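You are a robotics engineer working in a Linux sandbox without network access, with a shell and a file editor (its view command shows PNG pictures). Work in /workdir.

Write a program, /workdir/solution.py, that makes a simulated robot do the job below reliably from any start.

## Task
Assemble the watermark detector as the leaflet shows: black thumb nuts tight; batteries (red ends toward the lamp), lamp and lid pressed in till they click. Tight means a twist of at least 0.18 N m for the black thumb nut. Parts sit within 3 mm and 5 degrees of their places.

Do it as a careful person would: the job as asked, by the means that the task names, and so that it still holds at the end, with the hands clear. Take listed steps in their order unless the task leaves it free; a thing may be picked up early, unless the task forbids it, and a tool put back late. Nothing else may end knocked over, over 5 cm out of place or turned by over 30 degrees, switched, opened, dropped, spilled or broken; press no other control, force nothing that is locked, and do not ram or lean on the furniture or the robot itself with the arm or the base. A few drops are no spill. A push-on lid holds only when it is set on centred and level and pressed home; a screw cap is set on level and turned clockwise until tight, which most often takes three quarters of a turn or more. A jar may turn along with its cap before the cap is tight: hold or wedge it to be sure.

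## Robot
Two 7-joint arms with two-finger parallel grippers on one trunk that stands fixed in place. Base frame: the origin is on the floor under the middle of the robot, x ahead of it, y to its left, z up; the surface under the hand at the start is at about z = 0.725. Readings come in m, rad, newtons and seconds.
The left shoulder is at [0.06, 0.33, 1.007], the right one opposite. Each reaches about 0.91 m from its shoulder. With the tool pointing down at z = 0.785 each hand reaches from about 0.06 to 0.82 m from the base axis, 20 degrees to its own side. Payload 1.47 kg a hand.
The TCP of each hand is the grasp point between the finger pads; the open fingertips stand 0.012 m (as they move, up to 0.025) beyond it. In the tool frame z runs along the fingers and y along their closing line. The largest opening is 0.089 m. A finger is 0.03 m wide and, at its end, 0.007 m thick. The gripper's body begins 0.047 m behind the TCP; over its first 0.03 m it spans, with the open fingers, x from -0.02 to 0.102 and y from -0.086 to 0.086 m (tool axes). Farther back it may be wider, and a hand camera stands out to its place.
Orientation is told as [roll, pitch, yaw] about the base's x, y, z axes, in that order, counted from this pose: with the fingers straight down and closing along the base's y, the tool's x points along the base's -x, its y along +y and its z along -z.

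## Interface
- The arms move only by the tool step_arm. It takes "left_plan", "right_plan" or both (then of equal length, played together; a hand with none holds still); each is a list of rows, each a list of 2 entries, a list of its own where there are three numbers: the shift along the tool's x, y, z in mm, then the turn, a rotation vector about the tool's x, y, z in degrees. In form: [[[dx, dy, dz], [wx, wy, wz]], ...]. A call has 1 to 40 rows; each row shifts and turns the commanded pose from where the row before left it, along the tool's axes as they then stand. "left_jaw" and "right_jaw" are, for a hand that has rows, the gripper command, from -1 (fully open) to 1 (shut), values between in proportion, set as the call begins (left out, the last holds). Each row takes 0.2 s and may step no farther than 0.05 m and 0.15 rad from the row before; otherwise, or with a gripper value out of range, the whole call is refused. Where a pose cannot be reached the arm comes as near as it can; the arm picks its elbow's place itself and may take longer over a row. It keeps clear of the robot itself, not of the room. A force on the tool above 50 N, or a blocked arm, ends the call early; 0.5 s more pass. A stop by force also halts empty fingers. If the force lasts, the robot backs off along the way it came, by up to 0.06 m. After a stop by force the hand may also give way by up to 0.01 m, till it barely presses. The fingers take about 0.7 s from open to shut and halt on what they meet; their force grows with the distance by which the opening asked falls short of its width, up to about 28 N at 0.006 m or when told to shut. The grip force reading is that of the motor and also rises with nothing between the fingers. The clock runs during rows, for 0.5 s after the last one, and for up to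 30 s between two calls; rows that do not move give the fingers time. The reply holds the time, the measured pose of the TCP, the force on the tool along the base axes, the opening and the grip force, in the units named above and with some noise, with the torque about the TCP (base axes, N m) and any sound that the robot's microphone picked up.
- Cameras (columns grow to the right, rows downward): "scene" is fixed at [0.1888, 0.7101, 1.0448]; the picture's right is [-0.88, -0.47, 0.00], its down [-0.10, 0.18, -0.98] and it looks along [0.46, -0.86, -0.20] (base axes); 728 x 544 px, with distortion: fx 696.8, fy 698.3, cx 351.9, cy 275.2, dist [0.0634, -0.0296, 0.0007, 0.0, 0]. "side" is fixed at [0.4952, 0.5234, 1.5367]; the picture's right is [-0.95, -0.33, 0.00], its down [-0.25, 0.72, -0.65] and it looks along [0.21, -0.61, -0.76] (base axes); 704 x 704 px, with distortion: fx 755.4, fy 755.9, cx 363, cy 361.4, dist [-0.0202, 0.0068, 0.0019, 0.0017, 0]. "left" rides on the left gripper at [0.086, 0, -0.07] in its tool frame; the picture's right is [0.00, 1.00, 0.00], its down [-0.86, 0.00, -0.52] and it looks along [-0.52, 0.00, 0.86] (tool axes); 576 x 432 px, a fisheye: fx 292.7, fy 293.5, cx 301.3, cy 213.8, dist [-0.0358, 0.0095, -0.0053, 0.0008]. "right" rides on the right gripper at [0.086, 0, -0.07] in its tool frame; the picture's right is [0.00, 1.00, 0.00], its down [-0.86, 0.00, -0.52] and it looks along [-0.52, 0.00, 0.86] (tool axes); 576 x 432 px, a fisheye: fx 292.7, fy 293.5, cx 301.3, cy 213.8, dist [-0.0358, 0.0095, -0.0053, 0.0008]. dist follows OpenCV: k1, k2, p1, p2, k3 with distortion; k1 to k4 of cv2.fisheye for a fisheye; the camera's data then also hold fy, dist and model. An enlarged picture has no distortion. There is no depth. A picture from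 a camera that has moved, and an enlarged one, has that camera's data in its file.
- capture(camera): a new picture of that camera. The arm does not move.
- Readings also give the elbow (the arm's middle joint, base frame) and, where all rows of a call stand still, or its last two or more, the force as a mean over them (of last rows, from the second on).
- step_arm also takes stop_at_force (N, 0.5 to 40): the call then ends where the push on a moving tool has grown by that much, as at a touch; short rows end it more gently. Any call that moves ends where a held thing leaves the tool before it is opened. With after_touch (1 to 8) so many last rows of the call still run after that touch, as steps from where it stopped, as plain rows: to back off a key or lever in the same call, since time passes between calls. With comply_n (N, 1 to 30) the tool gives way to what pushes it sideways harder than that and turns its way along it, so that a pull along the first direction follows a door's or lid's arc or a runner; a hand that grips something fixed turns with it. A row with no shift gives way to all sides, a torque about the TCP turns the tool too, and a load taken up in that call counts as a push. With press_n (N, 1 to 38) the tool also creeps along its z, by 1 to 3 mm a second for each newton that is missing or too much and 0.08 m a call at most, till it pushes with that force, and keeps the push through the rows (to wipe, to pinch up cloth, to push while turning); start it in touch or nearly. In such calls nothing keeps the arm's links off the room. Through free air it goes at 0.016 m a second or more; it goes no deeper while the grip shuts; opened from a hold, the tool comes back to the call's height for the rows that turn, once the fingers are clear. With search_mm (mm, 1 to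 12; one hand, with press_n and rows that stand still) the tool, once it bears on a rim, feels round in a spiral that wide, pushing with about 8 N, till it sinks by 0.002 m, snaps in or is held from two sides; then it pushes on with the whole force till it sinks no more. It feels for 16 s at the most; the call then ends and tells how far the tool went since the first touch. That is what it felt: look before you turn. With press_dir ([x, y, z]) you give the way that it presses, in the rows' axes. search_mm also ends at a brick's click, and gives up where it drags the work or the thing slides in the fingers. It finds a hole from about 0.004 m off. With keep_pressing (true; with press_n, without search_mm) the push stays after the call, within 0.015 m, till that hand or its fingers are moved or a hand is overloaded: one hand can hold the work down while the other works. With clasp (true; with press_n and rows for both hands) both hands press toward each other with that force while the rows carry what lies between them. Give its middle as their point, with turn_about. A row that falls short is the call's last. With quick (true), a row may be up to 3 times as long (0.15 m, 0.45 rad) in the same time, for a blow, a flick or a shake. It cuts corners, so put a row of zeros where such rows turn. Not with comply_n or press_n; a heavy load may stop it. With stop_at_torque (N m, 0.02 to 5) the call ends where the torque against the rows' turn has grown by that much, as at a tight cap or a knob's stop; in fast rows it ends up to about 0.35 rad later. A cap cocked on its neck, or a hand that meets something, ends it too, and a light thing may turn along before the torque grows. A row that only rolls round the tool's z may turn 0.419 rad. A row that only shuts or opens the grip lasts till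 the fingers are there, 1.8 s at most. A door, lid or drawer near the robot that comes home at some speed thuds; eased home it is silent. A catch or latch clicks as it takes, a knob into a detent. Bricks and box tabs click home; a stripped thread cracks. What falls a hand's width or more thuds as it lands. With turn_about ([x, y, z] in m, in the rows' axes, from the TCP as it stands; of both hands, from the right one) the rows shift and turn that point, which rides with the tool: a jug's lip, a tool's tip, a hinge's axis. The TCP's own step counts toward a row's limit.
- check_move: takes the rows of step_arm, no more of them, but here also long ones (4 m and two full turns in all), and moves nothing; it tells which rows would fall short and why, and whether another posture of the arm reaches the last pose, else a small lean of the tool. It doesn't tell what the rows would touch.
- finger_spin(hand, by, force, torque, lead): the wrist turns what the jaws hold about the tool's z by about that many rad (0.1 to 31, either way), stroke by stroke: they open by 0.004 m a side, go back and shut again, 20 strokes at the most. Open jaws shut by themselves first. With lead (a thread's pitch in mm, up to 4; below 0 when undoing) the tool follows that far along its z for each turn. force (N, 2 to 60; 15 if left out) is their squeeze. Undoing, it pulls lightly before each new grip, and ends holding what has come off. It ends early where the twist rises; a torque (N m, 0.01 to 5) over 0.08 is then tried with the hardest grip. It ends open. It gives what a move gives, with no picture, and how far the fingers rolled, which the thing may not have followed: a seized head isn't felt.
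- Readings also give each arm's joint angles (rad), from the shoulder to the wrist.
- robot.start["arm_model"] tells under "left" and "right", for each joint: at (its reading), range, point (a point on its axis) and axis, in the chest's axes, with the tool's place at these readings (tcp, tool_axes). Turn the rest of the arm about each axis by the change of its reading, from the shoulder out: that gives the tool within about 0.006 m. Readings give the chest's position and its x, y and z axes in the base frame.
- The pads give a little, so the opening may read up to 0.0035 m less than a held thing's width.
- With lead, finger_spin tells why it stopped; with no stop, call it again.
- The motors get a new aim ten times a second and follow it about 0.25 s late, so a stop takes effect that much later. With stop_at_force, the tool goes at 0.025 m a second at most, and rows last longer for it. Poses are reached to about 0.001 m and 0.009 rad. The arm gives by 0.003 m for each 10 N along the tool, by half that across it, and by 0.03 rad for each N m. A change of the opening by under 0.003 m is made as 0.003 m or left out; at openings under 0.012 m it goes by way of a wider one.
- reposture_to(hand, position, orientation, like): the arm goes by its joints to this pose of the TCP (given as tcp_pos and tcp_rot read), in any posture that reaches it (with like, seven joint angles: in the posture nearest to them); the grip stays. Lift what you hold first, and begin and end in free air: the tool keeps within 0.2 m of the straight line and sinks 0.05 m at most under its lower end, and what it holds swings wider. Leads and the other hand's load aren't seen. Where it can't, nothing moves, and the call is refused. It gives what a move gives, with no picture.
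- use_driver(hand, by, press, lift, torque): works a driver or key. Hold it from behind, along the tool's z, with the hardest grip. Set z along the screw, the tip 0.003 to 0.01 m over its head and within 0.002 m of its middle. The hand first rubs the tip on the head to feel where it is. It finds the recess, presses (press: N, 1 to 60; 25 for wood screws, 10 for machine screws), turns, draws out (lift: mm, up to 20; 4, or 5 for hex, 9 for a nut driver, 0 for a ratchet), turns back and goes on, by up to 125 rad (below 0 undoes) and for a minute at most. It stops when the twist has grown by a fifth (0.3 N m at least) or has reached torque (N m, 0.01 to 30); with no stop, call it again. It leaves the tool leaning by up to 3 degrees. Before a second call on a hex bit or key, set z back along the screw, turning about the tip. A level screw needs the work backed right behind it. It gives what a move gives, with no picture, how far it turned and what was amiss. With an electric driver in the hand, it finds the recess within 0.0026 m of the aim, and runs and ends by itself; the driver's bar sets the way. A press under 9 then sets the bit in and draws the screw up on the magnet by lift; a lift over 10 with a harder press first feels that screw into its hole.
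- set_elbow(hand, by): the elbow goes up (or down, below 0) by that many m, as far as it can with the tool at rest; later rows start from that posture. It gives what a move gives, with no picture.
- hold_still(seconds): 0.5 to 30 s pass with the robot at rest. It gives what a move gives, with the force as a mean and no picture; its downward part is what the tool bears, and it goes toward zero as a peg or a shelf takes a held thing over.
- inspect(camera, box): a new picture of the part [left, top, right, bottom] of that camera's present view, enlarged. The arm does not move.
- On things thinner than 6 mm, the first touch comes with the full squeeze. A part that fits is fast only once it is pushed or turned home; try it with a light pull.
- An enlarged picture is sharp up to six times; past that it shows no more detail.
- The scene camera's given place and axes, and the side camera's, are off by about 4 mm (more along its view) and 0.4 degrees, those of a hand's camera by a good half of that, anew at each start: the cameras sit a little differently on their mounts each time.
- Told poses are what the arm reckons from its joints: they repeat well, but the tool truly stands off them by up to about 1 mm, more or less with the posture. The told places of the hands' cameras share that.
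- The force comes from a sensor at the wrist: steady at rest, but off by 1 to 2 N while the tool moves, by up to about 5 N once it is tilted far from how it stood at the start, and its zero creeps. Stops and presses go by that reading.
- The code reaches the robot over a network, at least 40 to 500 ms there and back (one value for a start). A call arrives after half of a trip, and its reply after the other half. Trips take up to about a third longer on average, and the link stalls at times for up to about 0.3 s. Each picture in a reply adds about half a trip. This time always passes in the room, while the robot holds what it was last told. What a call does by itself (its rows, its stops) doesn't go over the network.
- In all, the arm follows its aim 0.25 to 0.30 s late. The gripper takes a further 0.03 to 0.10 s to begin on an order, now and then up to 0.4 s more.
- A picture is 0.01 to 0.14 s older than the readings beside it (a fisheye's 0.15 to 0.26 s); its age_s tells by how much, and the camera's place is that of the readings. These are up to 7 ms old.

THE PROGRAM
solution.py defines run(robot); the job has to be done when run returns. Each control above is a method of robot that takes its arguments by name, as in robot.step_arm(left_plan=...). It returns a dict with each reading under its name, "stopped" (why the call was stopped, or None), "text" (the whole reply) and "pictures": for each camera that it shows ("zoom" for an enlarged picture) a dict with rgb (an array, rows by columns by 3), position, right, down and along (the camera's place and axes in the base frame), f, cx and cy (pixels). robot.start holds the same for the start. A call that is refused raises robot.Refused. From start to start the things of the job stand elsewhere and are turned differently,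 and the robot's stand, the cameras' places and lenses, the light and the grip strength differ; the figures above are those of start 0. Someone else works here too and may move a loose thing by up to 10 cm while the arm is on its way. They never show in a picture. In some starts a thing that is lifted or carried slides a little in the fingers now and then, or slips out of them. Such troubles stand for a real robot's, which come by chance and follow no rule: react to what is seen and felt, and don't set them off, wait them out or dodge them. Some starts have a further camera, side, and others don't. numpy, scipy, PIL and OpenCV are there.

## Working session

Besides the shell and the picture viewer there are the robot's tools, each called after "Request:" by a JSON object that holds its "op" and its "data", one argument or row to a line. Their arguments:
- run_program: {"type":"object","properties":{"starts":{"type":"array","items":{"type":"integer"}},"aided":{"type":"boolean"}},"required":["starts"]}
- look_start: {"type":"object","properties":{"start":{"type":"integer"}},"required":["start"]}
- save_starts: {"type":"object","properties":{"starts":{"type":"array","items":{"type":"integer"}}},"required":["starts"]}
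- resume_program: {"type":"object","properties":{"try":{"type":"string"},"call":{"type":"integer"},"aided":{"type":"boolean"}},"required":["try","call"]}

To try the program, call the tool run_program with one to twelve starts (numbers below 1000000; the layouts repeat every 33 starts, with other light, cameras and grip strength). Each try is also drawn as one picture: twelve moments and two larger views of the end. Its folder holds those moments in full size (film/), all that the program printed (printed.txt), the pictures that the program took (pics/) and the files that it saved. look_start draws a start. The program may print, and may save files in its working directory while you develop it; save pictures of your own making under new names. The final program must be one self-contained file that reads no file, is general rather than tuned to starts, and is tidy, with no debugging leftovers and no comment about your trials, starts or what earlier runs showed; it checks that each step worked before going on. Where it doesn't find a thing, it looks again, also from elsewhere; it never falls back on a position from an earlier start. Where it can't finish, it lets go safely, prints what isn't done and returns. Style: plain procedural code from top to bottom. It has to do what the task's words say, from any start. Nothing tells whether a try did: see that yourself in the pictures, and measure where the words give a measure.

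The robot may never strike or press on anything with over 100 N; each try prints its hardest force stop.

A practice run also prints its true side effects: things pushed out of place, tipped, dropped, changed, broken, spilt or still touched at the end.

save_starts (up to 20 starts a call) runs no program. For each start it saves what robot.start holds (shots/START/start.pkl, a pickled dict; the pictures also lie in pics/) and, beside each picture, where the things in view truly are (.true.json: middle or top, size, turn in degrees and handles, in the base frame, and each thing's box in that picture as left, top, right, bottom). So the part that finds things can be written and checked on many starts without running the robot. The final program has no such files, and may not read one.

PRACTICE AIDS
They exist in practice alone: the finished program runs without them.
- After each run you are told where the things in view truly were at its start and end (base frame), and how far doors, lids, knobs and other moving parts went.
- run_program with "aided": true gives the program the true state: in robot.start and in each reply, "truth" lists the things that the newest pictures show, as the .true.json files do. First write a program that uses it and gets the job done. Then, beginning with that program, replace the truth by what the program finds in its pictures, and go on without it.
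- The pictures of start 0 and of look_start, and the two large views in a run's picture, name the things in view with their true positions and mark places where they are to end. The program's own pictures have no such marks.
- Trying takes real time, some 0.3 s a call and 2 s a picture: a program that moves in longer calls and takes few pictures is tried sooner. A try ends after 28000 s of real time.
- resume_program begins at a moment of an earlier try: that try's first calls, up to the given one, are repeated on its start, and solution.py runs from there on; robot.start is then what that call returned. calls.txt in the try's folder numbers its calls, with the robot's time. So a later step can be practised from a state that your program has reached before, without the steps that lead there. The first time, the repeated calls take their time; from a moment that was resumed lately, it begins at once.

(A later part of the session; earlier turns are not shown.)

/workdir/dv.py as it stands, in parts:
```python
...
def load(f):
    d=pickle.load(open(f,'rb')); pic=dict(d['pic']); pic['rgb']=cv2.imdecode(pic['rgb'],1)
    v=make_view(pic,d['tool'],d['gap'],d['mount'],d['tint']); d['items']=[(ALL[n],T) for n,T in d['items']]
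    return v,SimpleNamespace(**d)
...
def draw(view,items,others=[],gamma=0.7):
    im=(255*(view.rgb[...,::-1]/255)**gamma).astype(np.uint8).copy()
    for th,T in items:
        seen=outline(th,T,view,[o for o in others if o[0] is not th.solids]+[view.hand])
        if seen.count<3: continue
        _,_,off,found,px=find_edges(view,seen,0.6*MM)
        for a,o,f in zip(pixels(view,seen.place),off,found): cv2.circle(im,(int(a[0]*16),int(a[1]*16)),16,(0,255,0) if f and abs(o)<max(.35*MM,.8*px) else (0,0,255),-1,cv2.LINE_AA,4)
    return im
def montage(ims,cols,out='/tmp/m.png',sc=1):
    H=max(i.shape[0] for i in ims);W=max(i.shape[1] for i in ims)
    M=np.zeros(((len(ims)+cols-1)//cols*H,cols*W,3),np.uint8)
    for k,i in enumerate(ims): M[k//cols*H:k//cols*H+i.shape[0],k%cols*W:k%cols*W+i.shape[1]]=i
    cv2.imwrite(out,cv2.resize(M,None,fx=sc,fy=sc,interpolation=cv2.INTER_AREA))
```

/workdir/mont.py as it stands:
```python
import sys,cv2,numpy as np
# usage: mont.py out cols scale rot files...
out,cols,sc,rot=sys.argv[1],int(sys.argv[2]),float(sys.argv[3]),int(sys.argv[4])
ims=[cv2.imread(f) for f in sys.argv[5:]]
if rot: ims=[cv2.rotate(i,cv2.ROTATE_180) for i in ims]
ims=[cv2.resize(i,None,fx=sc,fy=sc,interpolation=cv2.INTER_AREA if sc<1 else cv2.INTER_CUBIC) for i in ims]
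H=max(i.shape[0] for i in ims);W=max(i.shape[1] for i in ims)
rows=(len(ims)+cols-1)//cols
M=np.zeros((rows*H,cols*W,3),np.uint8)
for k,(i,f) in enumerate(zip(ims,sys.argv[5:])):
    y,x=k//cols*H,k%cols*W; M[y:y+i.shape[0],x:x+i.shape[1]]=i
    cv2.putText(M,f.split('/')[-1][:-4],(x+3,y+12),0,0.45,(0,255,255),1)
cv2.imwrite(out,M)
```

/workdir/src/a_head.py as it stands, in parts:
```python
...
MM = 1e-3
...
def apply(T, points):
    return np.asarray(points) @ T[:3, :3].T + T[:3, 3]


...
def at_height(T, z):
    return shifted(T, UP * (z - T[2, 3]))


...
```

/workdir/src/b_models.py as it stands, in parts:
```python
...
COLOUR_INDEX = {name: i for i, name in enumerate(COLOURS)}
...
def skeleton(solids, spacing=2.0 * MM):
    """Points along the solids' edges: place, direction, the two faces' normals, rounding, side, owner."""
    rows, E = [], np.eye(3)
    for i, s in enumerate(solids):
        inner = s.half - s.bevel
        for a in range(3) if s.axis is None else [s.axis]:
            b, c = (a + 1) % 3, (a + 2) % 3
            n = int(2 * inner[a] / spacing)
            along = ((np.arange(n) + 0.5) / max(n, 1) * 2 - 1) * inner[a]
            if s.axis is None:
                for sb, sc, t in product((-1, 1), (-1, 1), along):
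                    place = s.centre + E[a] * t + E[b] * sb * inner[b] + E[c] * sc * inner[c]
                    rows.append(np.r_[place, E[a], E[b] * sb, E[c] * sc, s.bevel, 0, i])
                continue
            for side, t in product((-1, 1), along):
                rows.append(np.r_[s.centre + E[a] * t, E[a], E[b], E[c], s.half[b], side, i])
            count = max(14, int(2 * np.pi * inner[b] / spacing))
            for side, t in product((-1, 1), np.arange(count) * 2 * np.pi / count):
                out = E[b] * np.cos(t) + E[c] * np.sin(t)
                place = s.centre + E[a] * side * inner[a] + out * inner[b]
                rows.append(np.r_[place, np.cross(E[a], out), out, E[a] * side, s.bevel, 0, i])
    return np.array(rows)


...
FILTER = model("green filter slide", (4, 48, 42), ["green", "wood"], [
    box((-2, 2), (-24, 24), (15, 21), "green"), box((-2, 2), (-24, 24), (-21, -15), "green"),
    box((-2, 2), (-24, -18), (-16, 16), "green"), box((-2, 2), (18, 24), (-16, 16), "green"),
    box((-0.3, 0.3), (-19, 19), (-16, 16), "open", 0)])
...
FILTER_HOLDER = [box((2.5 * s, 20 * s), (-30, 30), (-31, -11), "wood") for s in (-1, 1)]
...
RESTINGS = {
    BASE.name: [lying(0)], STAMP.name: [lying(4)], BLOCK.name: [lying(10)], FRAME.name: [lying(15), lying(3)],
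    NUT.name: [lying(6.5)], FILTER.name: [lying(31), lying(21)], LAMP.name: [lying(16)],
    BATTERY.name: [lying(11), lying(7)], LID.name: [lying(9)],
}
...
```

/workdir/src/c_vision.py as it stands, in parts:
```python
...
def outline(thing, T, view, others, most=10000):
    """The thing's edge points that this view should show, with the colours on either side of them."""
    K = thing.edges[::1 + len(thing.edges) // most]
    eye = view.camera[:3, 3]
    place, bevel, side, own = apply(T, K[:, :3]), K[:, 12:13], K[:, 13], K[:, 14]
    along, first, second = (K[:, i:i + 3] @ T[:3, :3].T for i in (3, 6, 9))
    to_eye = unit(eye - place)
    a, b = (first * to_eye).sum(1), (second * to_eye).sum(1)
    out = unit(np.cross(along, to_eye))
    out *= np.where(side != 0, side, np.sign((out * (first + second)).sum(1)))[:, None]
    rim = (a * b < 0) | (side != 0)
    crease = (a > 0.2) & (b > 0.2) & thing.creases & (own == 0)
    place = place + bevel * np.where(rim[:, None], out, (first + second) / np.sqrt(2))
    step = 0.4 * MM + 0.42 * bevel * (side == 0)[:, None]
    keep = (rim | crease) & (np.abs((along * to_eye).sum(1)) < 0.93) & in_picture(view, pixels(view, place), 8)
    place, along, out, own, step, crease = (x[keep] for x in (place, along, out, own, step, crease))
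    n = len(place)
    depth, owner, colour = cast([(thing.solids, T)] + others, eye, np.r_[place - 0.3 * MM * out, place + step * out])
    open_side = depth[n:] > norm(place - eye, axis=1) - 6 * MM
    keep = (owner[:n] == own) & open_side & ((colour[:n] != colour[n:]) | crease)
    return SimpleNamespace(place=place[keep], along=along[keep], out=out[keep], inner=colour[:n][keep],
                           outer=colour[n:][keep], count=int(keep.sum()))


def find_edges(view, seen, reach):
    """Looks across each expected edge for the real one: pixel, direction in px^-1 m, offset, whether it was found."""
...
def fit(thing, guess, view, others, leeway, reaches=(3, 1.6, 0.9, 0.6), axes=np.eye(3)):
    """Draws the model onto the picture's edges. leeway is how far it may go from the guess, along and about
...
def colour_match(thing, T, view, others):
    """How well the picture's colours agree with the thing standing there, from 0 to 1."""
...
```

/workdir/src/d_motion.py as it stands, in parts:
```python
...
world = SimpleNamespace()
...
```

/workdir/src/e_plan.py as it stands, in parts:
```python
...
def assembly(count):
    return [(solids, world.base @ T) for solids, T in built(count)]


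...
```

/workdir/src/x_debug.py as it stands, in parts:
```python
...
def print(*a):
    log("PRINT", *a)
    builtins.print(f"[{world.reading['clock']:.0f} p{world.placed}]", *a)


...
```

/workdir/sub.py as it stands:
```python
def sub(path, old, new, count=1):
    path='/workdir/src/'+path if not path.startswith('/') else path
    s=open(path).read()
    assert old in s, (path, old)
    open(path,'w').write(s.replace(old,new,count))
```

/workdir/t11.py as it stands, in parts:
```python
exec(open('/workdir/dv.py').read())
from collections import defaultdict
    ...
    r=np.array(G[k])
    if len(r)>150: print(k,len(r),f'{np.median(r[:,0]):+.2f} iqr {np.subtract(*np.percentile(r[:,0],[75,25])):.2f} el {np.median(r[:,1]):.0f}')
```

```bash
cd /workdir; sed -n '/STEP 5/,$p' runs/025_start3/log.txt | sed 's/np.float64//g; s/array//g; s/  */ /g' | cut -c1-250; echo; sed -n '/STEP 5/,$p' runs/025_start0/log.txt | sed 's/np.float64//g; s/array//g; s/  */ /g'| cut -c1-250 | head -24
```

```text
[678 #373] STEP 5 green filter slide
[678 #373] CHECKPOINT 5 call 373
[678 #373] way ('left', (1.38), 'w', 4, 'grip', ([ 0. , 2.95, 35.6 , 119.28, -119.28, 15.7 ]), 'part', ([670.28, 213.79, 756. ]), 'goal', None)
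[678 #373] calibrated left ['right', 'left'] [-0.08 2.35 -1.4 -0.15 0.08 0.05]
[684 #375] sight v060_sight green filter slide [0.89 0.87 0.78] at [667.19 213.79 756.01] 88 base None
[692 #380] closed tcp [664.5 214.2 791.3] F [-1.1, 0.6, 0.8] T [-0.08, -0.12, -0.01] gap 0.004 gf 25.5 j7 -0.71
[698 #383] measure FAILED v061_measure green filter slide [0.12 0.1 0.12 0.13 0. 0.14] at [563.56 48.1 812.94] 29 base 0.96 held [-0.17 -0. -0.37 0. -0.18 0. ] base [ 581.76 64.78 725.22 -151.12]
[698 #383] PRINT Trying again: the green filter slide is not seen in the fingers
[708 #386] play left 12 {'stop_at_force': 4} tcp [407.4 26.4 781.5] F [-1.4, 0.9, 2.4] T [-0.1, -0.24, 0.08] gap 0.004 gf 25.5 j7 1.42 ['stopped in row 11 (left hand): the force on the tool changed by as much as was asked; the commanded pose now l']
[708 #386] lowered True (0.035, 4, 0.003) tcp [407.4 26.4 781.5] F [-1.4, 0.9, 2.4] T [-0.1, -0.24, 0.08] gap 0.004 gf 25.5 j7 1.42 [150.41 -50.77 -21.99 -0.16 -0.18 -90.59]
[711 #388] STEP 5 green filter slide
[711 #388] way ('left', (1.22), 'w', 4, 'grip', ([ 0. , -0. , 32.56, -127.28, 127.28, 0.01]), 'part', ([404.96, 25.24, 746. ]), 'goal', None)
[711 #388] calibrated left ['right', 'left'] [-0.08 2.35 -1.4 -0.15 0.08 0.05]
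[714 #390] sight v062_sight green filter slide [0.78 0.71 0.77] at [406.26 25.41 745.99] -62 base None
[721 #394] closed tcp [406.1 25.6 779. ] F [-1.1, 0.7, 1.1] T [-0.11, -0.13, 0.02] gap 0.004 gf 25.3 j7 1.22
[727 #397] measure v063_measure green filter slide [0.27 0.28 0.27 0.26 0.26 0.29] at [562.03 52.42 814.96] 29 base 0.9 held [ 0.65 0.3 0.47 -0.02 0.33 0.05] base [ 581.72 64.71 724.98 -151.14]
[730 #399] measure v064_measure green filter slide [0.28 0.28 0.27 0.29 0.28 0.27] at [560.71 54.86 789.98] 29 base 0.9 held [0.85 0.01 0.49 0.02 0.35 0.01] base [ 581.84 64.67 724.95 -151.14]
[732 #401] measure v065_measure green filter slide [0.32 0.31 0.31 0.31 0.3 0.29] at [561.74 53.42 787.26] 29 base 0.86 held [ 0.75 -0.06 0.48 0.03 0.39 0.02] base [ 581.82 64.84 724.94 -151.14]
[737 #404] play left 11 {'stop_at_force': 5} tcp [560.4 53.6 815.3] F [-1.2, 0.8, 1.0] T [-0.08, -0.17, 0.02] gap 0.004 gf 25.6 j7 0.10 ['stopped in row 4 (left hand): the force on the tool changed by as much as was asked; the commanded pose now li']
[737 #404] lowered True (0.021,) tcp [560.4 53.6 815.3] F [-1.2, 0.8, 1.0] T [-0.08, -0.17, 0.02] gap 0.004 gf 25.6 j7 0.10 [ 0.67 0.14 14.31 -0.18 -0.09 -0.27]
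[740 #407] measure v066_measure green filter slide [0.34 0.34 0.33 0.3 0.33 0.3 ] at [562.03 53.37 787.04] 29 base 0.87 held [ 0.71 -0.38 0.49 0.08 0.42 -0.02] base [ 581.98 64.78 724.85 -151.15]
[746 #410] play left 11 {'stop_at_force': 5} tcp [560.9 54.1 801.1] F [-1.0, 0.5, 1.1] T [-0.07, -0.16, 0.02] gap 0.004 gf 25.6 j7 0.09 ['stopped in row 12 (left hand): the force on the tool changed by as much as was asked; the commanded pose now l']
[746 #410] lowered True (0.021,) tcp [560.9 54.1 801.1] F [-1.0, 0.5, 1.1] T [-0.07, -0.16, 0.02] gap 0.004 gf 25.6 j7 0.09 [-0.38 -0.03 0.2 0.14 0.2 0.06]
[752 #414] seat_height 2.2196 v067_seat green filter slide [0.46 0.45] at [561.31 53.23 770.29] -151 base 0.88
[752 #414] STEP 6 orange lamp plug
[752 #414] CHECKPOINT 6 call 414
[752 #414] way ('left', (0.04), 'w', 30, 'grip', ([ -0. , 0. , 27.67, 180.01, -0. , 0. ]), 'part', ([563.26, 246.75, 741. ]), 'goal', None)
[752 #414] calibrated left ['right', 'left'] [-0.08 2.35 -1.4 -0.15 0.08 0.05]
[756 #416] sight v068_sight orange lamp plug [0.68 0.46 0.46 0.46 0.46 0.46 0.66] at [560.35 246.94 741.07] -54 base None
[763 #420] closed tcp [560.6 246.9 769.3] F [-1.2, 0.9, 0.8] T [-0.14, -0.16, 0.02] gap 0.0301 gf 27.6 j7 0.27
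[769 #423] measure v069_measure orange lamp plug [0.56 0.55 0.35 0.24 0.56 0.35] at [585.17 64.75 799.82] -151 base 0.88 held [-0.96 -1.03 0.6 -0.3 -0.35 -0.02] base [ 581.81 64.62 724.81 -151.14]
[772 #425] measure v070_measure orange lamp plug [0.47 0.47 0.47 0.29 0.48 0.46] at [583.44 65.37 778.93] -151 base 0.88 held [-1.51 -0.9 0.54 -0.19 -0.58 -0.04] base [ 582.2 65.04 724.97 -151.14]
[774 #427] measure v071_measure orange lamp plug [0.44 0.44 0.42 0.15 0.42 0.24] at [583.52 65.52 772.18] -151 base 0.86 held [-1.48 -0.83 0.52 -0.13 -0.75 -0.05] base [ 582.31 65.04 725.05 -151.17]
[777 #428] lowered False (0.0097,) tcp [582.3 65.6 792.4] F [-1.9, 1.7, 3.7] T [-0.05, -0.11, 0.01] gap 0.0301 gf 28.1 j7 1.62 [-0.33 0.42 1.15 0.16 0.18 0.21]
[783 #432] seat_height 1.6146 v072_seat orange lamp plug [0.58 0.56] at [583.26 65.3 765.09] -151 base 0.96
[783 #432] calibrated left ['right', 'left'] [-0.08 2.35 -1.4 -0.15 0.08 0.05]
[793 #435] play left 18 {'stop_at_force': 20} tcp [584.1 65.6 803.4] F [-1.0, 0.9, 1.6] T [-0.1, -0.15, 0.02] gap 0.0 gf 20.7 j7 0.15 ['heard: snap', 'stopped in row 16 (left hand): the force on the tool changed by as much as was asked; the commanded
[793 #435] lowered True (0.0173, 20, 0.001) tcp [584.1 65.6 803.4] F [-1.0, 0.9, 1.6] T [-0.1, -0.15, 0.02] gap 0.0 gf 20.7 j7 0.15 
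[803 #440] seat_height 0.1897 v073_seat orange lamp plug [0.58 0.55] at [583.02 65.56 763.58] -151 base 0.88
[803 #440] STEP 7 battery
[803 #440] CHECKPOINT 7 call 440
[803 #440] way ('left', (0.36), 'w', 50, 'grip', ([ 0. , 0. , 19.62, 127.29, 127.29, 0. ]), 'part', ([624.79, 322.31, 736. ]), 'goal', None)
[803 #440] calibrated left ['right', 'left'] [-0.08 2.35 -1.4 -0.15 0.08 0.05]
[811 #442] sight v074_sight battery [0.85 0.84 0.85] at [621.49 322.23 735.87] -105 base None
[819 #447] closed tcp [621.9 322.3 755.8] F [-1.1, 0.7, 0.9] T [-0.1, -0.15, 0.02] gap 0.05 gf 27.6 j7 -0.17
[825 #450] measure v075_measure battery [0.92 0.92 0.92 0.33 0.92 0.92] at [631.06 102.72 793.31] -151 base 0.92 held [-0.54 0.27 0.12 0.02 -0.11 -0.03] base [ 581.64 64.67 725.28 -151.14]
[828 #452] measure v076_measure battery [0.92 0.91 0.93 0.23 0.93 0.24] at [630.95 102.2 773.02] -151 base 0.95 held [-0.53 0.22 0.22 0.1 -0.1 -0.16] base [ 581.56 64.58 724.98 -151.14]
[830 #454] measure v077_measure battery [0.9 0.92 0.92 0.12 0.93 0.49] at [631.38 102.02 766.58] -151 base 0.95 held [-0.33 0.03 0.27 0.1 -0.1 -0.22] base [ 581.81 64.52 725.16 -151.18]
[837 #459] play left 5 {'stop_at_force': 5} tcp [631.4 102. 778.9] F [-1.1, 1.0, 1.1] T [-0.08, -0.15, 0.01] gap 0.05 gf 27.6 j7 0.26 ['stopped in row 6 (left hand): the force on the tool changed by as much as was asked; the commanded pose now li']
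[837 #459] lowered True (0.0094,) tcp [631.4 102. 778.9] F [-1.1, 1.0, 1.1] T [-0.08, -0.15, 0.01] gap 0.05 gf 27.6 j7 0.26 [-0.03 0.21 4.84 -0.1 0.1 -0.23]
[843 #463] seat_height 4.472 v078_seat battery [0.86 0.86 0.86] at [631.06 102.19 758.62] -151 base 0.88
[843 #463] calibrated left ['right', 'left'] [-0.08 2.35 -1.4 -0.15 0.08 0.05]
[855 #467] play left 21 {'stop_at_force': 20} tcp [632.8 101.6 785.1] F [-1.9, 1.6, 2.7] T [-0.03, -0.14, 0.02] gap 0.0 gf 23.3 j7 0.26 ['heard: snap', 'stopped in row 22 (left hand): the force on the tool changed by as much as was asked; the command
[855 #467] lowered True (0.0206, 20, 0.001) tcp [632.8 101.6 785.1] F [-1.9, 1.6, 2.7] T [-0.03, -0.14, 0.02] gap 0.0 gf 23.3 j7 0.26 
[860 #470] seat_height 0.0584 v079_seat battery [0.84 0.86 0.29] at [631.2 102.57 754.44] -151 base 0.93
[860 #470] STEP 8 battery
[860 #470] CHECKPOINT 8 call 470
[860 #470] way ('left', (0.97), 'w', 50, 'grip', ([ 0. , 4.31, 22.73, -119.28, -119.28, -15.7 ]), 'part', ([675.18, 308.85, 736. ]), 'goal', None)
[860 #470] calibrated left ['right', 'left'] [-0.08 2.35 -1.4 -0.15 0.08 0.05]
[864 #472] sight v080_sight battery [0.86 0.84 0.75] at [671.8 308.51 736. ] -105 base None
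[871 #476] closed tcp [676.1 307. 759.2] F [-1.0, 0.6, 0.4] T [-0.07, -0.12, 0.01] gap 0.05 gf 27.4 j7 -0.24
[877 #479] measure v081_measure battery [0.93 0.93 0.94 0.27 0.94 0.34] at [639.99 86.16 792.2 ] -151 base 0.96 held [-0.56 0.08 0.4 0.06 0.1 -0.04] base [ 581.77 64.61 725.26 -151.17]
[880 #481] measure v082_measure battery [0.86 0.86 0.87 0.45 0.93 0.46] at [639.44 86.34 771.95] -151 base 0.94 held [-1.47 0.16 0.82 0.06 0.17 0.04] base [ 581.55 64.81 724.99 -151.15]
[882 #483] measure v083_measure battery [0.95 0.95 0.64 0.21 0.95 0.23] at [640.06 85.81 765.2 ] -151 base 0.93 held [-1.08 0.14 0.76 0.05 0.16 0.12] base [ 581.65 64.68 725.14 -151.17]
[885 #484] play left 5 {'stop_at_force': 5} tcp [645.3 76.5 780.3] F [-0.9, 0.8, 1.0] T [-0.08, -0.15, 0.02] gap 0.05 gf 27.7 j7 0.26 ['stopped in row 6 (left hand): the force on the tool changed by as much as was asked; the commanded pose now li']
[885 #484] lowered True (0.0094,) tcp [645.3 76.5 780.3] F [-0.9, 0.8, 1.0] T [-0.08, -0.15, 0.02] gap 0.05 gf 27.7 j7 0.26 [ 0.12 -0.29 4.57 -0. 0.05 -0.17]
[891 #488] seat_height 4.602 v084_seat battery [0.85 0.84 0.84] at [640.07 85.77 758.53] -151 base 0.86
[891 #488] calibrated left ['right', 'left'] [-0.08 2.35 -1.4 -0.15 0.08 0.05]
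[905 #492] play left 21 {'stop_at_force': 20} tcp [641.3 84.6 784.5] F [-5.9, 3.5, 18.6] T [-0.04, 0.1, 0.01] gap 0.0 gf 22.3 j7 1.75 ['heard: snap']
[905 #492] lowered False (0.0206, 20, 0.001) tcp [641.3 84.6 784.5] F [-5.9, 3.5, 18.6] T [-0.04, 0.1, 0.01] gap 0.0 gf 22.3 j7 1.75 
[910 #495] seat_height 0.6997 v085_seat battery [0.76 0.78 0.78] at [640.23 85.93 755.02] -151 base 0.93
[910 #495] STEP 9 grey battery lid
[910 #495] CHECKPOINT 9 call 495
[910 #495] way ('left', (0.42), 'w', 47, 'grip', ([ 2.56, 0. , 22.15, -178.47, 0. , 23.5 ]), 'part', ([409.5 , 288.77, 734. ]), 'goal', None)
[910 #495] calibrated left ['right', 'left'] [-0.08 2.35 -1.4 -0.15 0.08 0.05]
[919 #497] sight v086_sight grey battery lid [0.59 0.68 0.59] at [407.33 288.97 735.16] 30 base None
[925 #500] closed tcp [408.4 290.2 756.4] F [-1.5, 0.8, 1.6] T [-0.09, -0.26, 0.08] gap 0.0472 gf 28.2 j7 -0.76
[938 #504] measure v087_measure grey battery lid [0.7 0.62 0.76 0.37 0.62 0.39] at [636.3 94.31 800.11] -151 base 0.89 held [ 0.32 -0.43 -0.43 -0.09 -0.74 -0.11] base [ 581.37 64.71 725.06 -151.18]
[941 #506] measure v088_measure grey battery lid [0.77 0.76 0.77 0.43 0.64 0.41] at [636.08 94.71 779.96] -151 base 0.92 held [ 0.04 -0.81 -0.7 -0.39 -0.74 -0.34] base [ 581.51 64.69 725.28 -151.18]
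[943 #508] measure v089_measure grey battery lid [0.82 0.82 0.82 0.41 0.82 0.26] at [635.25 94.62 772.74] -151 base 0.9 held [ 0.6 -0.9 -0.77 -0.36 -0.42 -0.25] base [ 581.51 64.64 725.14 -151.19]
[947 #509] lowered False (0.017,) tcp [634.2 94. 779.4] F [-1.9, 0.6, 3.5] T [-0.04, -0.21, 0.0] gap 0.0472 gf 27.9 j7 1.52 [-0.57 0.5 1.7 -0.18 -0.09 -0.04]
[954 #513] seat_height 2.3548 v090_seat grey battery lid [0.93 0.89] at [635.78 94.03 758.57] -151 base 0.9
[954 #513] calibrated left ['right', 'left'] [-0.08 2.35 -1.4 -0.15 0.08 0.05]
[964 #516] play left 19 {'stop_at_force': 20} tcp [635.3 94.3 789.6] F [-1.8, 1.5, 2.1] T [-0.09, -0.11, 0.02] gap 0.0 gf 22.3 j7 1.75 ['heard: snap', 'stopped in row 20 (left hand): the force on the tool changed by as much as was asked; the commande
[964 #516] lowered True (0.018000000000000002, 20, 0.001) tcp [635.3 94.3 789.6] F [-1.8, 1.5, 2.1] T [-0.09, -0.11, 0.02] gap 0.0 gf 22.3 j7 1.75 
[968 #519] seat_height 1.1956 v091_seat grey battery lid [0.92 0.92] at [635.72 93.93 757.35] -151 base 0.95
[968 #519] PRINT The detector is assembled.
[973 #520] real seconds 839.2437

[634 #397] STEP 5 green filter slide
[634 #397] CHECKPOINT 5 call 397
[634 #397] way ('left', (1.24), 'w', 4, 'grip', ([ 0. , 2.95, 35.6 , 119.28, -119.28, 15.7 ]), 'part', ([752.16, 145.54, 756. ]), 'goal', None)
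[634 #397] calibrated left ['right', 'left'] [-2.21 1.69 2.45 -0.25 0.1 0.09]
[640 #398] UNWIND [-2.29, -1.033, 2.194, 1.297, 0.929, 0.97, -0.34]
[645 #400] unwound [-0.218, -0.054, 0.316, 1.988, 0.017, 1.199, -0.358] clock: 644.9
left_tcp_pos: [0.5202, 0.2815, 1.0062]
left_tcp_rot: [-0.002, 0.007, 2.693]
left_contact_force: [-0.7, 0.1, 0.2]
left_torque: [-0.02, -0.11, 0.0]
left_finger_gap: 0.0328
left_gripper_forc
[648 #402] sight v063_sight green filter slide [0.89 0.89 0.94] at [748.55 146.85 746.29] 79 base None
[654 #406] closed tcp [748.1 147. 792. ] F [-0.5, 0.0, 1.0] T [0.0, -0.04, 0.0] gap 0.0039 gf 25.5 j7 -0.23
[660 #409] measure FAILED v064_measure green filter slide [0.12 0.12 0.12 0.05 0.12 0.1 ] at [622.87 13.41 816.04] 106 base 0.94 held [-0.71 0. 0.22 0. -0.01 -0. ] base [627.13 -9.27 725.16 106.06]
[660 #409] PRINT Trying again: the green filter slide is not seen in the fingers
[672 #412] play left 12 {'stop_at_force': 4} tcp [502.5 -9.7 787.2] F [-0.6, 0.1, 0.0] T [-0.05, -0.03, 0.02] gap 0.0039 gf 25.4 j7 1.98 ['stopped in row 9 (left hand): the force on the tool changed by as much as was asked; the commanded pose now li'
[672 #412] lowered True (0.035, 4, 0.003) tcp [502.5 -9.7 787.2] F [-0.6, 0.1, 0.0] T [-0.05, -0.03, 0.02] gap 0.0039 gf 25.4 j7 1.98 [ 10.43 122.06 -16.97 0. -0.35 -176.36]
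[675 #414] STEP 5 green filter slide
[675 #414] way ('left', (1.01), 'w', 4, 'grip', ([ 0.04, -0. , 32.56, 127.26, -127.26, -0.07]), 'part', ([500.45, -10.43, 746. ]), 'goal', None)
[675 #414] calibrated left ['right', 'left'] [-2.21 1.69 2.45 -0.25 0.1 0.09]
[678 #416] sight v065_sight green filter slide [0.76 0.61 0.76] at [498.03 -11.16 746.11] 110 base None
[683 #420] closed tcp [498.3 -11.6 778.5] F [-0.5, 0.2, 0.4] T [-0.03, -0.06, 0.0] gap 0.0039 gf 25.8 j7 1.77
[688 #422] play left 8 {} tcp [621. 14.3 846.5] F [-0.5, 0.5, 0.3] T [-0.08, -0.07, 0.01] gap 0.0 gf 22.6 j7 2.07 ['stopped in row 10 (left hand): the held thing left the tool; the commanded pose is now the measured one']
```

```bash
cd /workdir && sed -n '/STEP 5/,$p' runs/025_start5/log.txt | sed 's/np.float64//g; s/array//g; s/  */ /g'| cut -c1-250 | head -24; echo; grep -B8 -m1 -A2 "cannot unwind" runs/025_start24/log.txt | sed 's/np.float64//g; s/array//g; s/  */ /g'| cut -c1-250; grep -h "UNWIND\|unwound" runs/025_*/log.txt | cut -c1-200
```

```text
[578 #340] STEP 5 green filter slide
[578 #340] CHECKPOINT 5 call 340
[578 #340] way ('left', (1.35), 'w', 4, 'grip', ([ 0. , 0. , 32.55, 127.29, 127.29, 0. ]), 'part', ([646.6 , 146.33, 756. ]), 'goal', None)
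[602 #349] calibrated left ['right', 'left'] [-1.14 3.94 -2.8 -0.08 0.18 0.12]
[606 #351] sight v054_sight green filter slide [0.65 0.58 0.58 0.55 0.58 0.57 0.45 0.35 0.4 0.47 0.5 ] at [644.31 146.37 756. ] 121 base None
[612 #354] closed tcp [644.2 146.8 788.9] F [-0.1, 0.2, -0.7] T [-0.04, -0.03, 0.0] gap 0.004 gf 25.2 j7 1.98
[617 #357] measure v055_measure green filter slide [0.33 0.33 0.33 0.33 0.32 0.33] at [477.06 -17.23 813.31] 99 base 0.9 held [-0.3 0.13 0.34 -0.01 -0.15 0.04] base [473.74 5.4 725.32 -81.27]
[619 #359] measure v056_measure green filter slide [0.36 0.35 0.34 0.31 0.34 0.32] at [476.73 -17.93 793.88] 99 base 0.88 held [-0.17 -0.08 0.37 -0.18 -0.09 0.04] base [473.66 5.37 725.06 -81.22]
[621 #361] measure v057_measure green filter slide [0.36 0.35 0.35 0.33 0.34 0.33] at [476.88 -17.07 786.76] 99 base 0.88 held [-0.47 -0.13 0.39 -0.18 -0.02 0.03] base [473.7 5.3 725.2 -81.25]
[630 #367] lowered False (0.021,) tcp [477.3 -17.9 801.2] F [-0.7, 1.1, 3.1] T [0.05, 0.02, 0.01] gap 0.004 gf 25.9 j7 1.90 [ 0.01 0.41 0.06 -0.15 0.18 -0.07]
[636 #371] seat_height 0.5257 v058_seat green filter slide [0.47 0.47] at [477.33 -17.76 768.8 ] -81 base 0.94
[636 #371] STEP 6 orange lamp plug
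[636 #371] CHECKPOINT 6 call 371
[636 #371] way ('left', (0.23), 'w', 30, 'grip', ([ 0. , 0. , 27.67, 0. , -180.01, -0. ]), 'part', ([400. , 185.88, 741. ]), 'goal', None)
[636 #371] calibrated left ['right', 'left'] [-1.14 3.94 -2.8 -0.08 0.18 0.12]
[645 #373] sight v059_sight orange lamp plug [0.07 0.52 0.52 0.52 0.52 0.52 0.46] at [396.24 187.19 742.39] -94 base None
[650 #376] closed tcp [395.6 186.6 769.3] F [0.2, 0.2, -0.8] T [-0.02, 0.02, 0.0] gap 0.03 gf 28.2 j7 -2.00
[656 #379] measure v060_measure orange lamp plug [0.23 0.22 0.22 0.11 0.23 0.13] at [473.86 5.59 798.44] -81 base 0.81 held [-0.43 0.52 0.44 0.15 0.8 -0.03] base [473.57 5.39 725.24 -81.23]
[658 #381] measure FAILED v061_measure orange lamp plug [0.17 0.15 0.15 0.11 0.15 0.11] at [473.06 7.47 779.65] -81 base 0.83 held [-0.43 0.52 0.44 0.15 0.8 -0.03] base [473.48 5.46 725.04 -81.25]
[658 #381] PRINT Trying again: the orange lamp plug is not seen in the fingers
[670 #384] play left 12 {'stop_at_force': 4} tcp [559.8 44. 769.4] F [0.2, 0.1, -0.4] T [-0.01, 0.0, -0.01] gap 0.03 gf 28.2 j7 -0.90 ['stopped in row 10 (left hand): the force on the tool changed by as much as was asked; the commanded pose now l']
[670 #384] lowered True (0.035, 4, 0.003) tcp [559.8 44. 769.4] F [0.2, 0.1, -0.4] T [-0.01, 0.0, -0.01] gap 0.03 gf 28.2 j7 -0.90 [ -23.12 90.54 -21.74 -0.27 -0.08 -103.23]
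[673 #386] STEP 6 orange lamp plug
[673 #386] way ('left', (0.24), 'w', 30, 'grip', ([ 0. , 0. , 27.67, 0. , -180.01, -0. ]), 'part', ([559.22, 43.57, 741. ]), 'goal', None)

[426 #220] wide v047_wide
[426 #221] recognise v048_rec black thumb nut [0.99] at [365.64 -42.57 731.21] 0 base None
[426 #221] FOUND black thumb nut [365.64 -42.57 731.5 ] 0
[426 #221] way ('left', (1.05), 'w', 26, 'grip', ([ 0. , 0. , 21.35, 155.9 , 90.01, 0. ]), 'part', ([365.64, -42.57, 731.5 ]), 'goal', None)
[426 #221] calibrated left ['right', 'left'] [-0.26 1.14 -4.42 0.11 0.03 0.03]
[437 #224] sight v049_sight black thumb nut [0.81 0.78] at [366.22 -43.53 731.46] -1 base None
[444 #228] closed tcp [366.4 -43.1 753.1] F [0.0, 0.2, 0.1] T [-0.03, 0.0, 0.01] gap 0.0256 gf 27.8 j7 -1.28
[456 #231] UNWIND [-1.969, -0.293, 2.351, 2.138, 0.283, 0.81, -2.59]
[459 #233] PRINT Trying again: the left arm cannot unwind (it found no way there; nothing moved)
[466 #235] UNWIND [-1.995, -0.826, 2.412, 1.632, 0.646, 0.946, -0.874]
[469 #237] PRINT Trying again: the left arm cannot unwind (it found no way there; nothing moved)
[640 #398]   UNWIND [-2.29, -1.033, 2.194, 1.297, 0.929, 0.97, -0.34]
[645 #400]   unwound [-0.218, -0.054, 0.316, 1.988, 0.017, 1.199, -0.358] clock: 644.9
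[761 #468]   UNWIND [2.742, -0.967, -2.068, 1.274, -0.911, 1.197, 0.424]
[766 #470]   unwound [0.288, -0.049, -0.176, 1.977, -0.012, 1.213, 0.428] clock: 766.4
[814 #512]   UNWIND [-2.243, -1.005, 2.337, 0.935, 0.665, 1.417, -0.244]
[820 #514]   unwound [0.134, -0.045, -0.028, 1.976, -0.003, 1.215, -0.248] clock: 819.8
[252 #128]   UNWIND [2.532, -0.908, -1.976, 1.852, -0.962, 1.082, -0.103]
[258 #130]   unwound [0.323, -0.045, -0.209, 1.976, -0.014, 1.211, -0.093] clock: 258.5
[456 #231]   UNWIND [-1.969, -0.293, 2.351, 2.138, 0.283, 0.81, -2.59]
[466 #235]   UNWIND [-1.995, -0.826, 2.412, 1.632, 0.646, 0.946, -0.874]
[475 #239]   UNWIND [-1.974, -0.829, 2.386, 1.642, 0.677, 0.949, -0.892]
[484 #243]   UNWIND [-1.974, -0.84, 2.379, 1.63, 0.681, 0.96, -0.897]
[493 #247]   UNWIND [-1.96, -0.845, 2.365, 1.637, 0.691, 0.956, -0.902]
[502 #251]   UNWIND [-1.941, -0.864, 2.335, 1.634, 0.717, 0.97, -0.909]
[511 #255]   UNWIND [-1.941, -0.873, 2.325, 1.62, 0.731, 0.991, -0.92]
[521 #259]   UNWIND [-1.923, -0.874, 2.313, 1.63, 0.744, 0.979, -0.929]
```

```bash
cd /workdir && python3 mont.py /tmp/m.png 3 1 0 runs/025_start3/v061_measure.jpg runs/025_start3/v065_measure.jpg runs/025_start3/v067_seat.jpg runs/025_start5/v061_measure.jpg runs/025_start3/v071_measure.jpg runs/025_start3/v073_seat.jpg
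```

```text
(no output)
```

View /tmp/m.png

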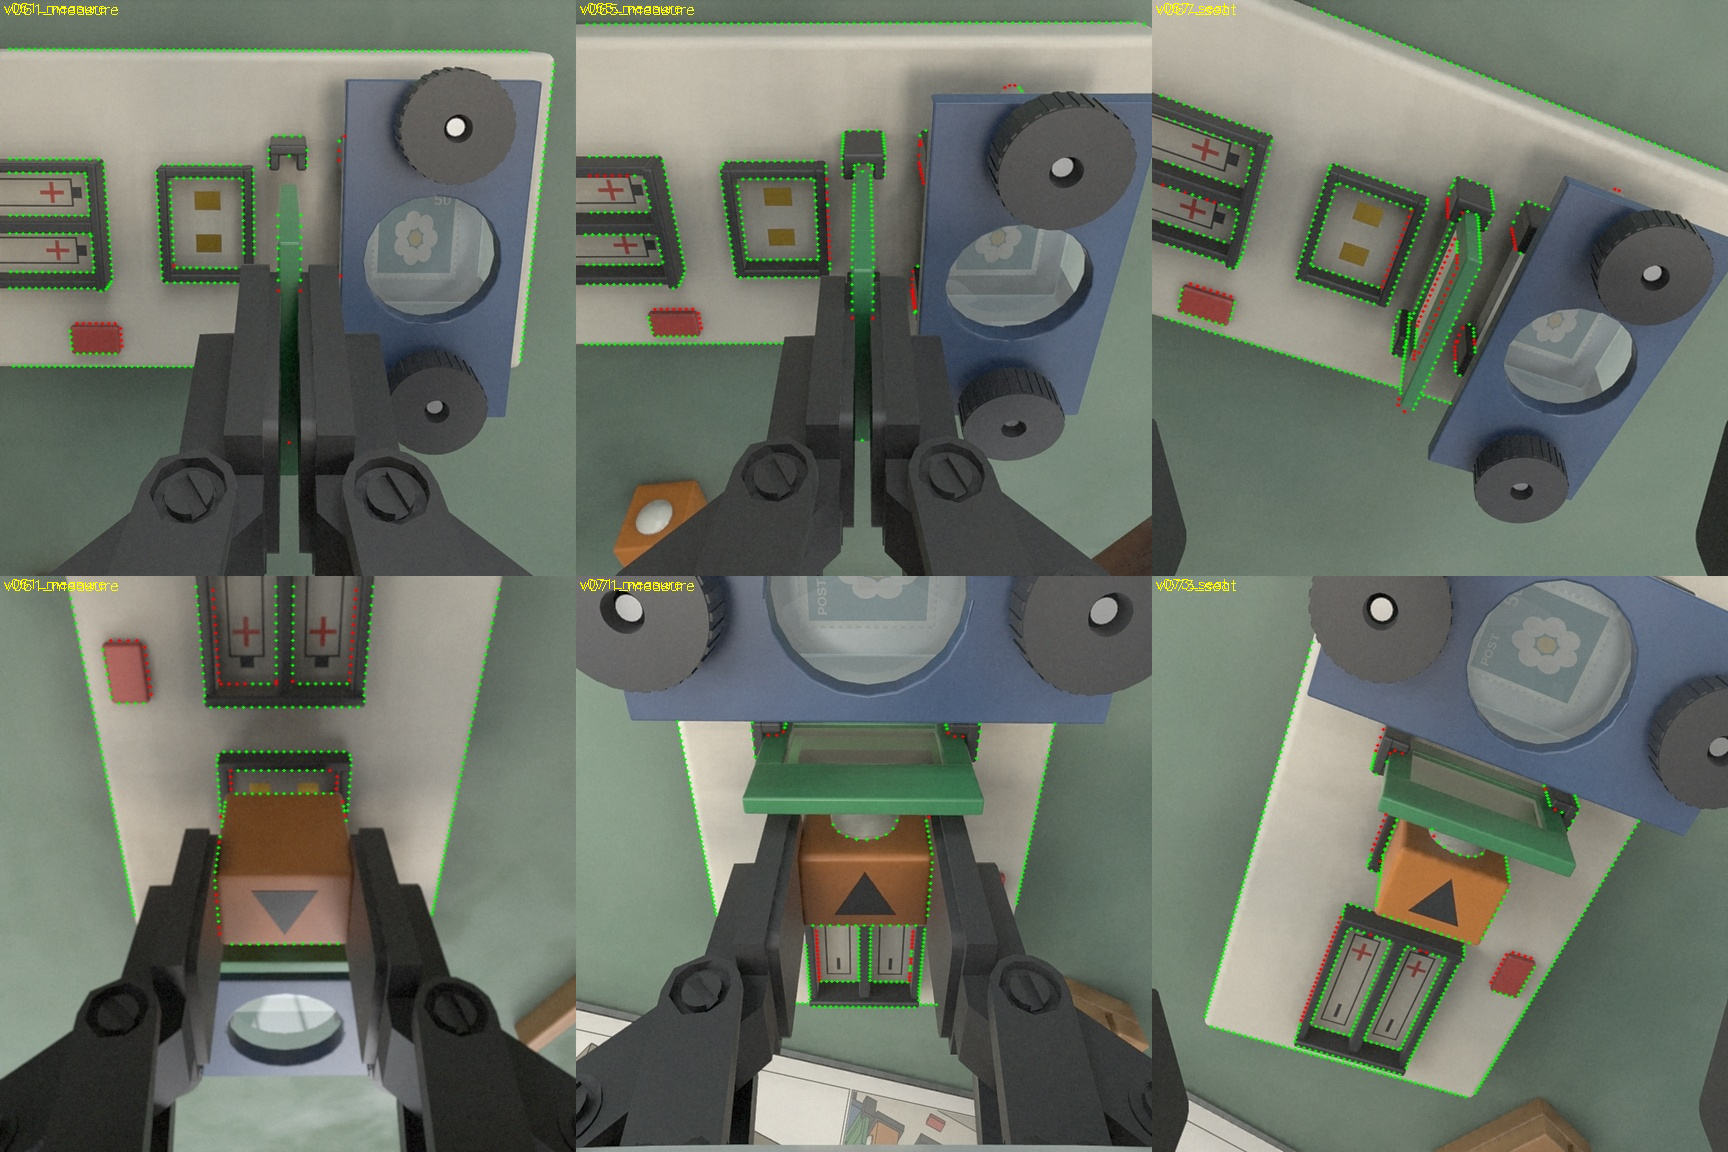

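```bash
cd /workdir && python3 - <<'EOF'
from sub import sub
sub('b_models.py','''            n = int(2 * inner[a] / spacing)
            along = ((np.arange(n) + 0.5) / max(n, 1) * 2 - 1) * inner[a]''','''            n = int(max(2 * inner[a] / spacing, min(2.2 * inner[a] / MM, 3)))
            along = ((np.arange(n) + 0.5) / max(n, 1) * 2 - 1) * inner[a]''')
sub('c_vision.py','''    keep = (owner[:n] == own) & open_side & ((colour[:n] != colour[n:]) | crease)''','''    keep = (owner[:n] == own) & open_side & ((colour[:n] != colour[n:]) | crease)
    keep &= colour[n:] != COLOUR_INDEX["finger"]''')
EOF
cat > t12.py <<'EOF'
exec(open('/workdir/dv.py').read())
from collections import defaultdict
name=sys.argv[1]; pat=sys.argv[2] if len(sys.argv)>2 else '02[1-9]'
G=defaultdict(list); ims=[]
for f in sorted(glob.glob(f'runs/{pat}_start*/v*_sight.pkl')+glob.glob(f'runs/{pat}_start*/v*_seat.pkl')+glob.glob(f'runs/{pat}_start*/v*_rec.pkl')):
    d=pickle.load(open(f,'rb'))
    if not d['items'] or name not in d['items'][0][0]: continue
    v,d=load(f); th,T=d.items[0]; others=[]
    if 'seat' in f:
        if d.base is None: continue
        world.base=d.base; others=assembly(d.placed)[:-1]
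    else:
        z=min((r[2,3] for r in RESTINGS[th.name]),key=lambda z:abs(z-T[2,3])); T=at_height(T,z)
    if th is FILTER and T[2,3]>.75 and 'seat' not in f: others=[(FILTER_HOLDER,T)]
    T1,s=fit(th,T,v,others,(3,3,0.05 if 'seat' not in f else 3,.1,.1,3))
    if s<0.55: continue
    T2,s2=fit(th,T1,v,others,(3,3,3,.1,.1,3))
    if 'rec' not in f: print(f[5:],f'{s:.2f} {s2:.2f} dz {(T2[2,3]-T1[2,3])*1000:.2f} z {T2[2,3]*1000:.1f} col {colour_match(th,T1,v,others):.2f}'); ims.append(draw(v,[(th,T1)],others))
    else: continue
    seen=outline(th,T1,v,others+[v.hand])
    _,_,off,found,px=find_edges(v,seen,1.2*MM)
    L=apply(inv(T1),seen.place)*1000; out=seen.out@T1[:3,:3]; al=seen.along@T1[:3,:3]
    for p,o,a,x,fd in zip(L,out,al,off,found):
        ax=np.abs(a).argmax()
        if fd and abs(a[ax])>.95: G['xyz'[ax],tuple(int(round(q if k==2 else abs(q))) for k,q in enumerate(p) if k!=ax)].append((x*1000,np.degrees(np.arcsin(o[2]))))
for k in sorted(G):
    r=np.array(G[k])
    if len(r)>25: print(k,len(r),f'{np.median(r[:,0]):+.2f} iqr {np.subtract(*np.percentile(r[:,0],[75,25])):.2f} el {np.median(r[:,1]):.0f}')
montage(ims[-6:],3)
EOF
python3 t12.py lid
```

```text
025_start0/v063_sight.pkl 0.91 0.97 dz 5.79 z 751.8 col 0.98
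025_start0/v065_sight.pkl 1.00 1.00 dz 0.34 z 746.3 col 0.76
025_start3/v060_sight.pkl 1.00 1.00 dz 0.66 z 756.7 col 0.88
025_start3/v062_sight.pkl 1.00 1.00 dz 0.50 z 746.5 col 0.78
025_start3/v067_seat.pkl 0.64 0.64 dz -0.07 z 770.1 col 0.70
025_start3/v086_sight.pkl 0.66 0.93 dz 1.17 z 735.2 col 0.74
025_start3/v090_seat.pkl 1.00 1.00 dz 0.00 z 758.6 col 0.93
025_start3/v091_seat.pkl 0.99 0.99 dz 0.00 z 757.4 col 0.92
025_start5/v054_sight.pkl 0.99 1.00 dz 0.78 z 756.8 col 0.65
025_start5/v058_seat.pkl 0.68 0.69 dz -0.14 z 768.0 col 0.69
('x', (23, -9)) 61 -0.01 iqr 0.05 el -11
('x', (23, 9)) 136 +0.01 iqr 0.30 el 13
('y', (0, -16)) 32 +0.39 iqr 0.80 el -9
('y', (2, -21)) 38 -0.10 iqr 0.94 el -8
('y', (2, 15)) 99 +0.03 iqr 0.45 el -0
('y', (2, 21)) 207 +0.01 iqr 0.06 el 1
('y', (32, -9)) 69 +0.04 iqr 0.52 el -18
('y', (32, 9)) 138 +0.01 iqr 0.12 el 9
('z', (2, 24)) 102 -0.03 iqr 0.10 el 0
('z', (32, 23)) 48 -0.00 iqr 0.06 el 0
```

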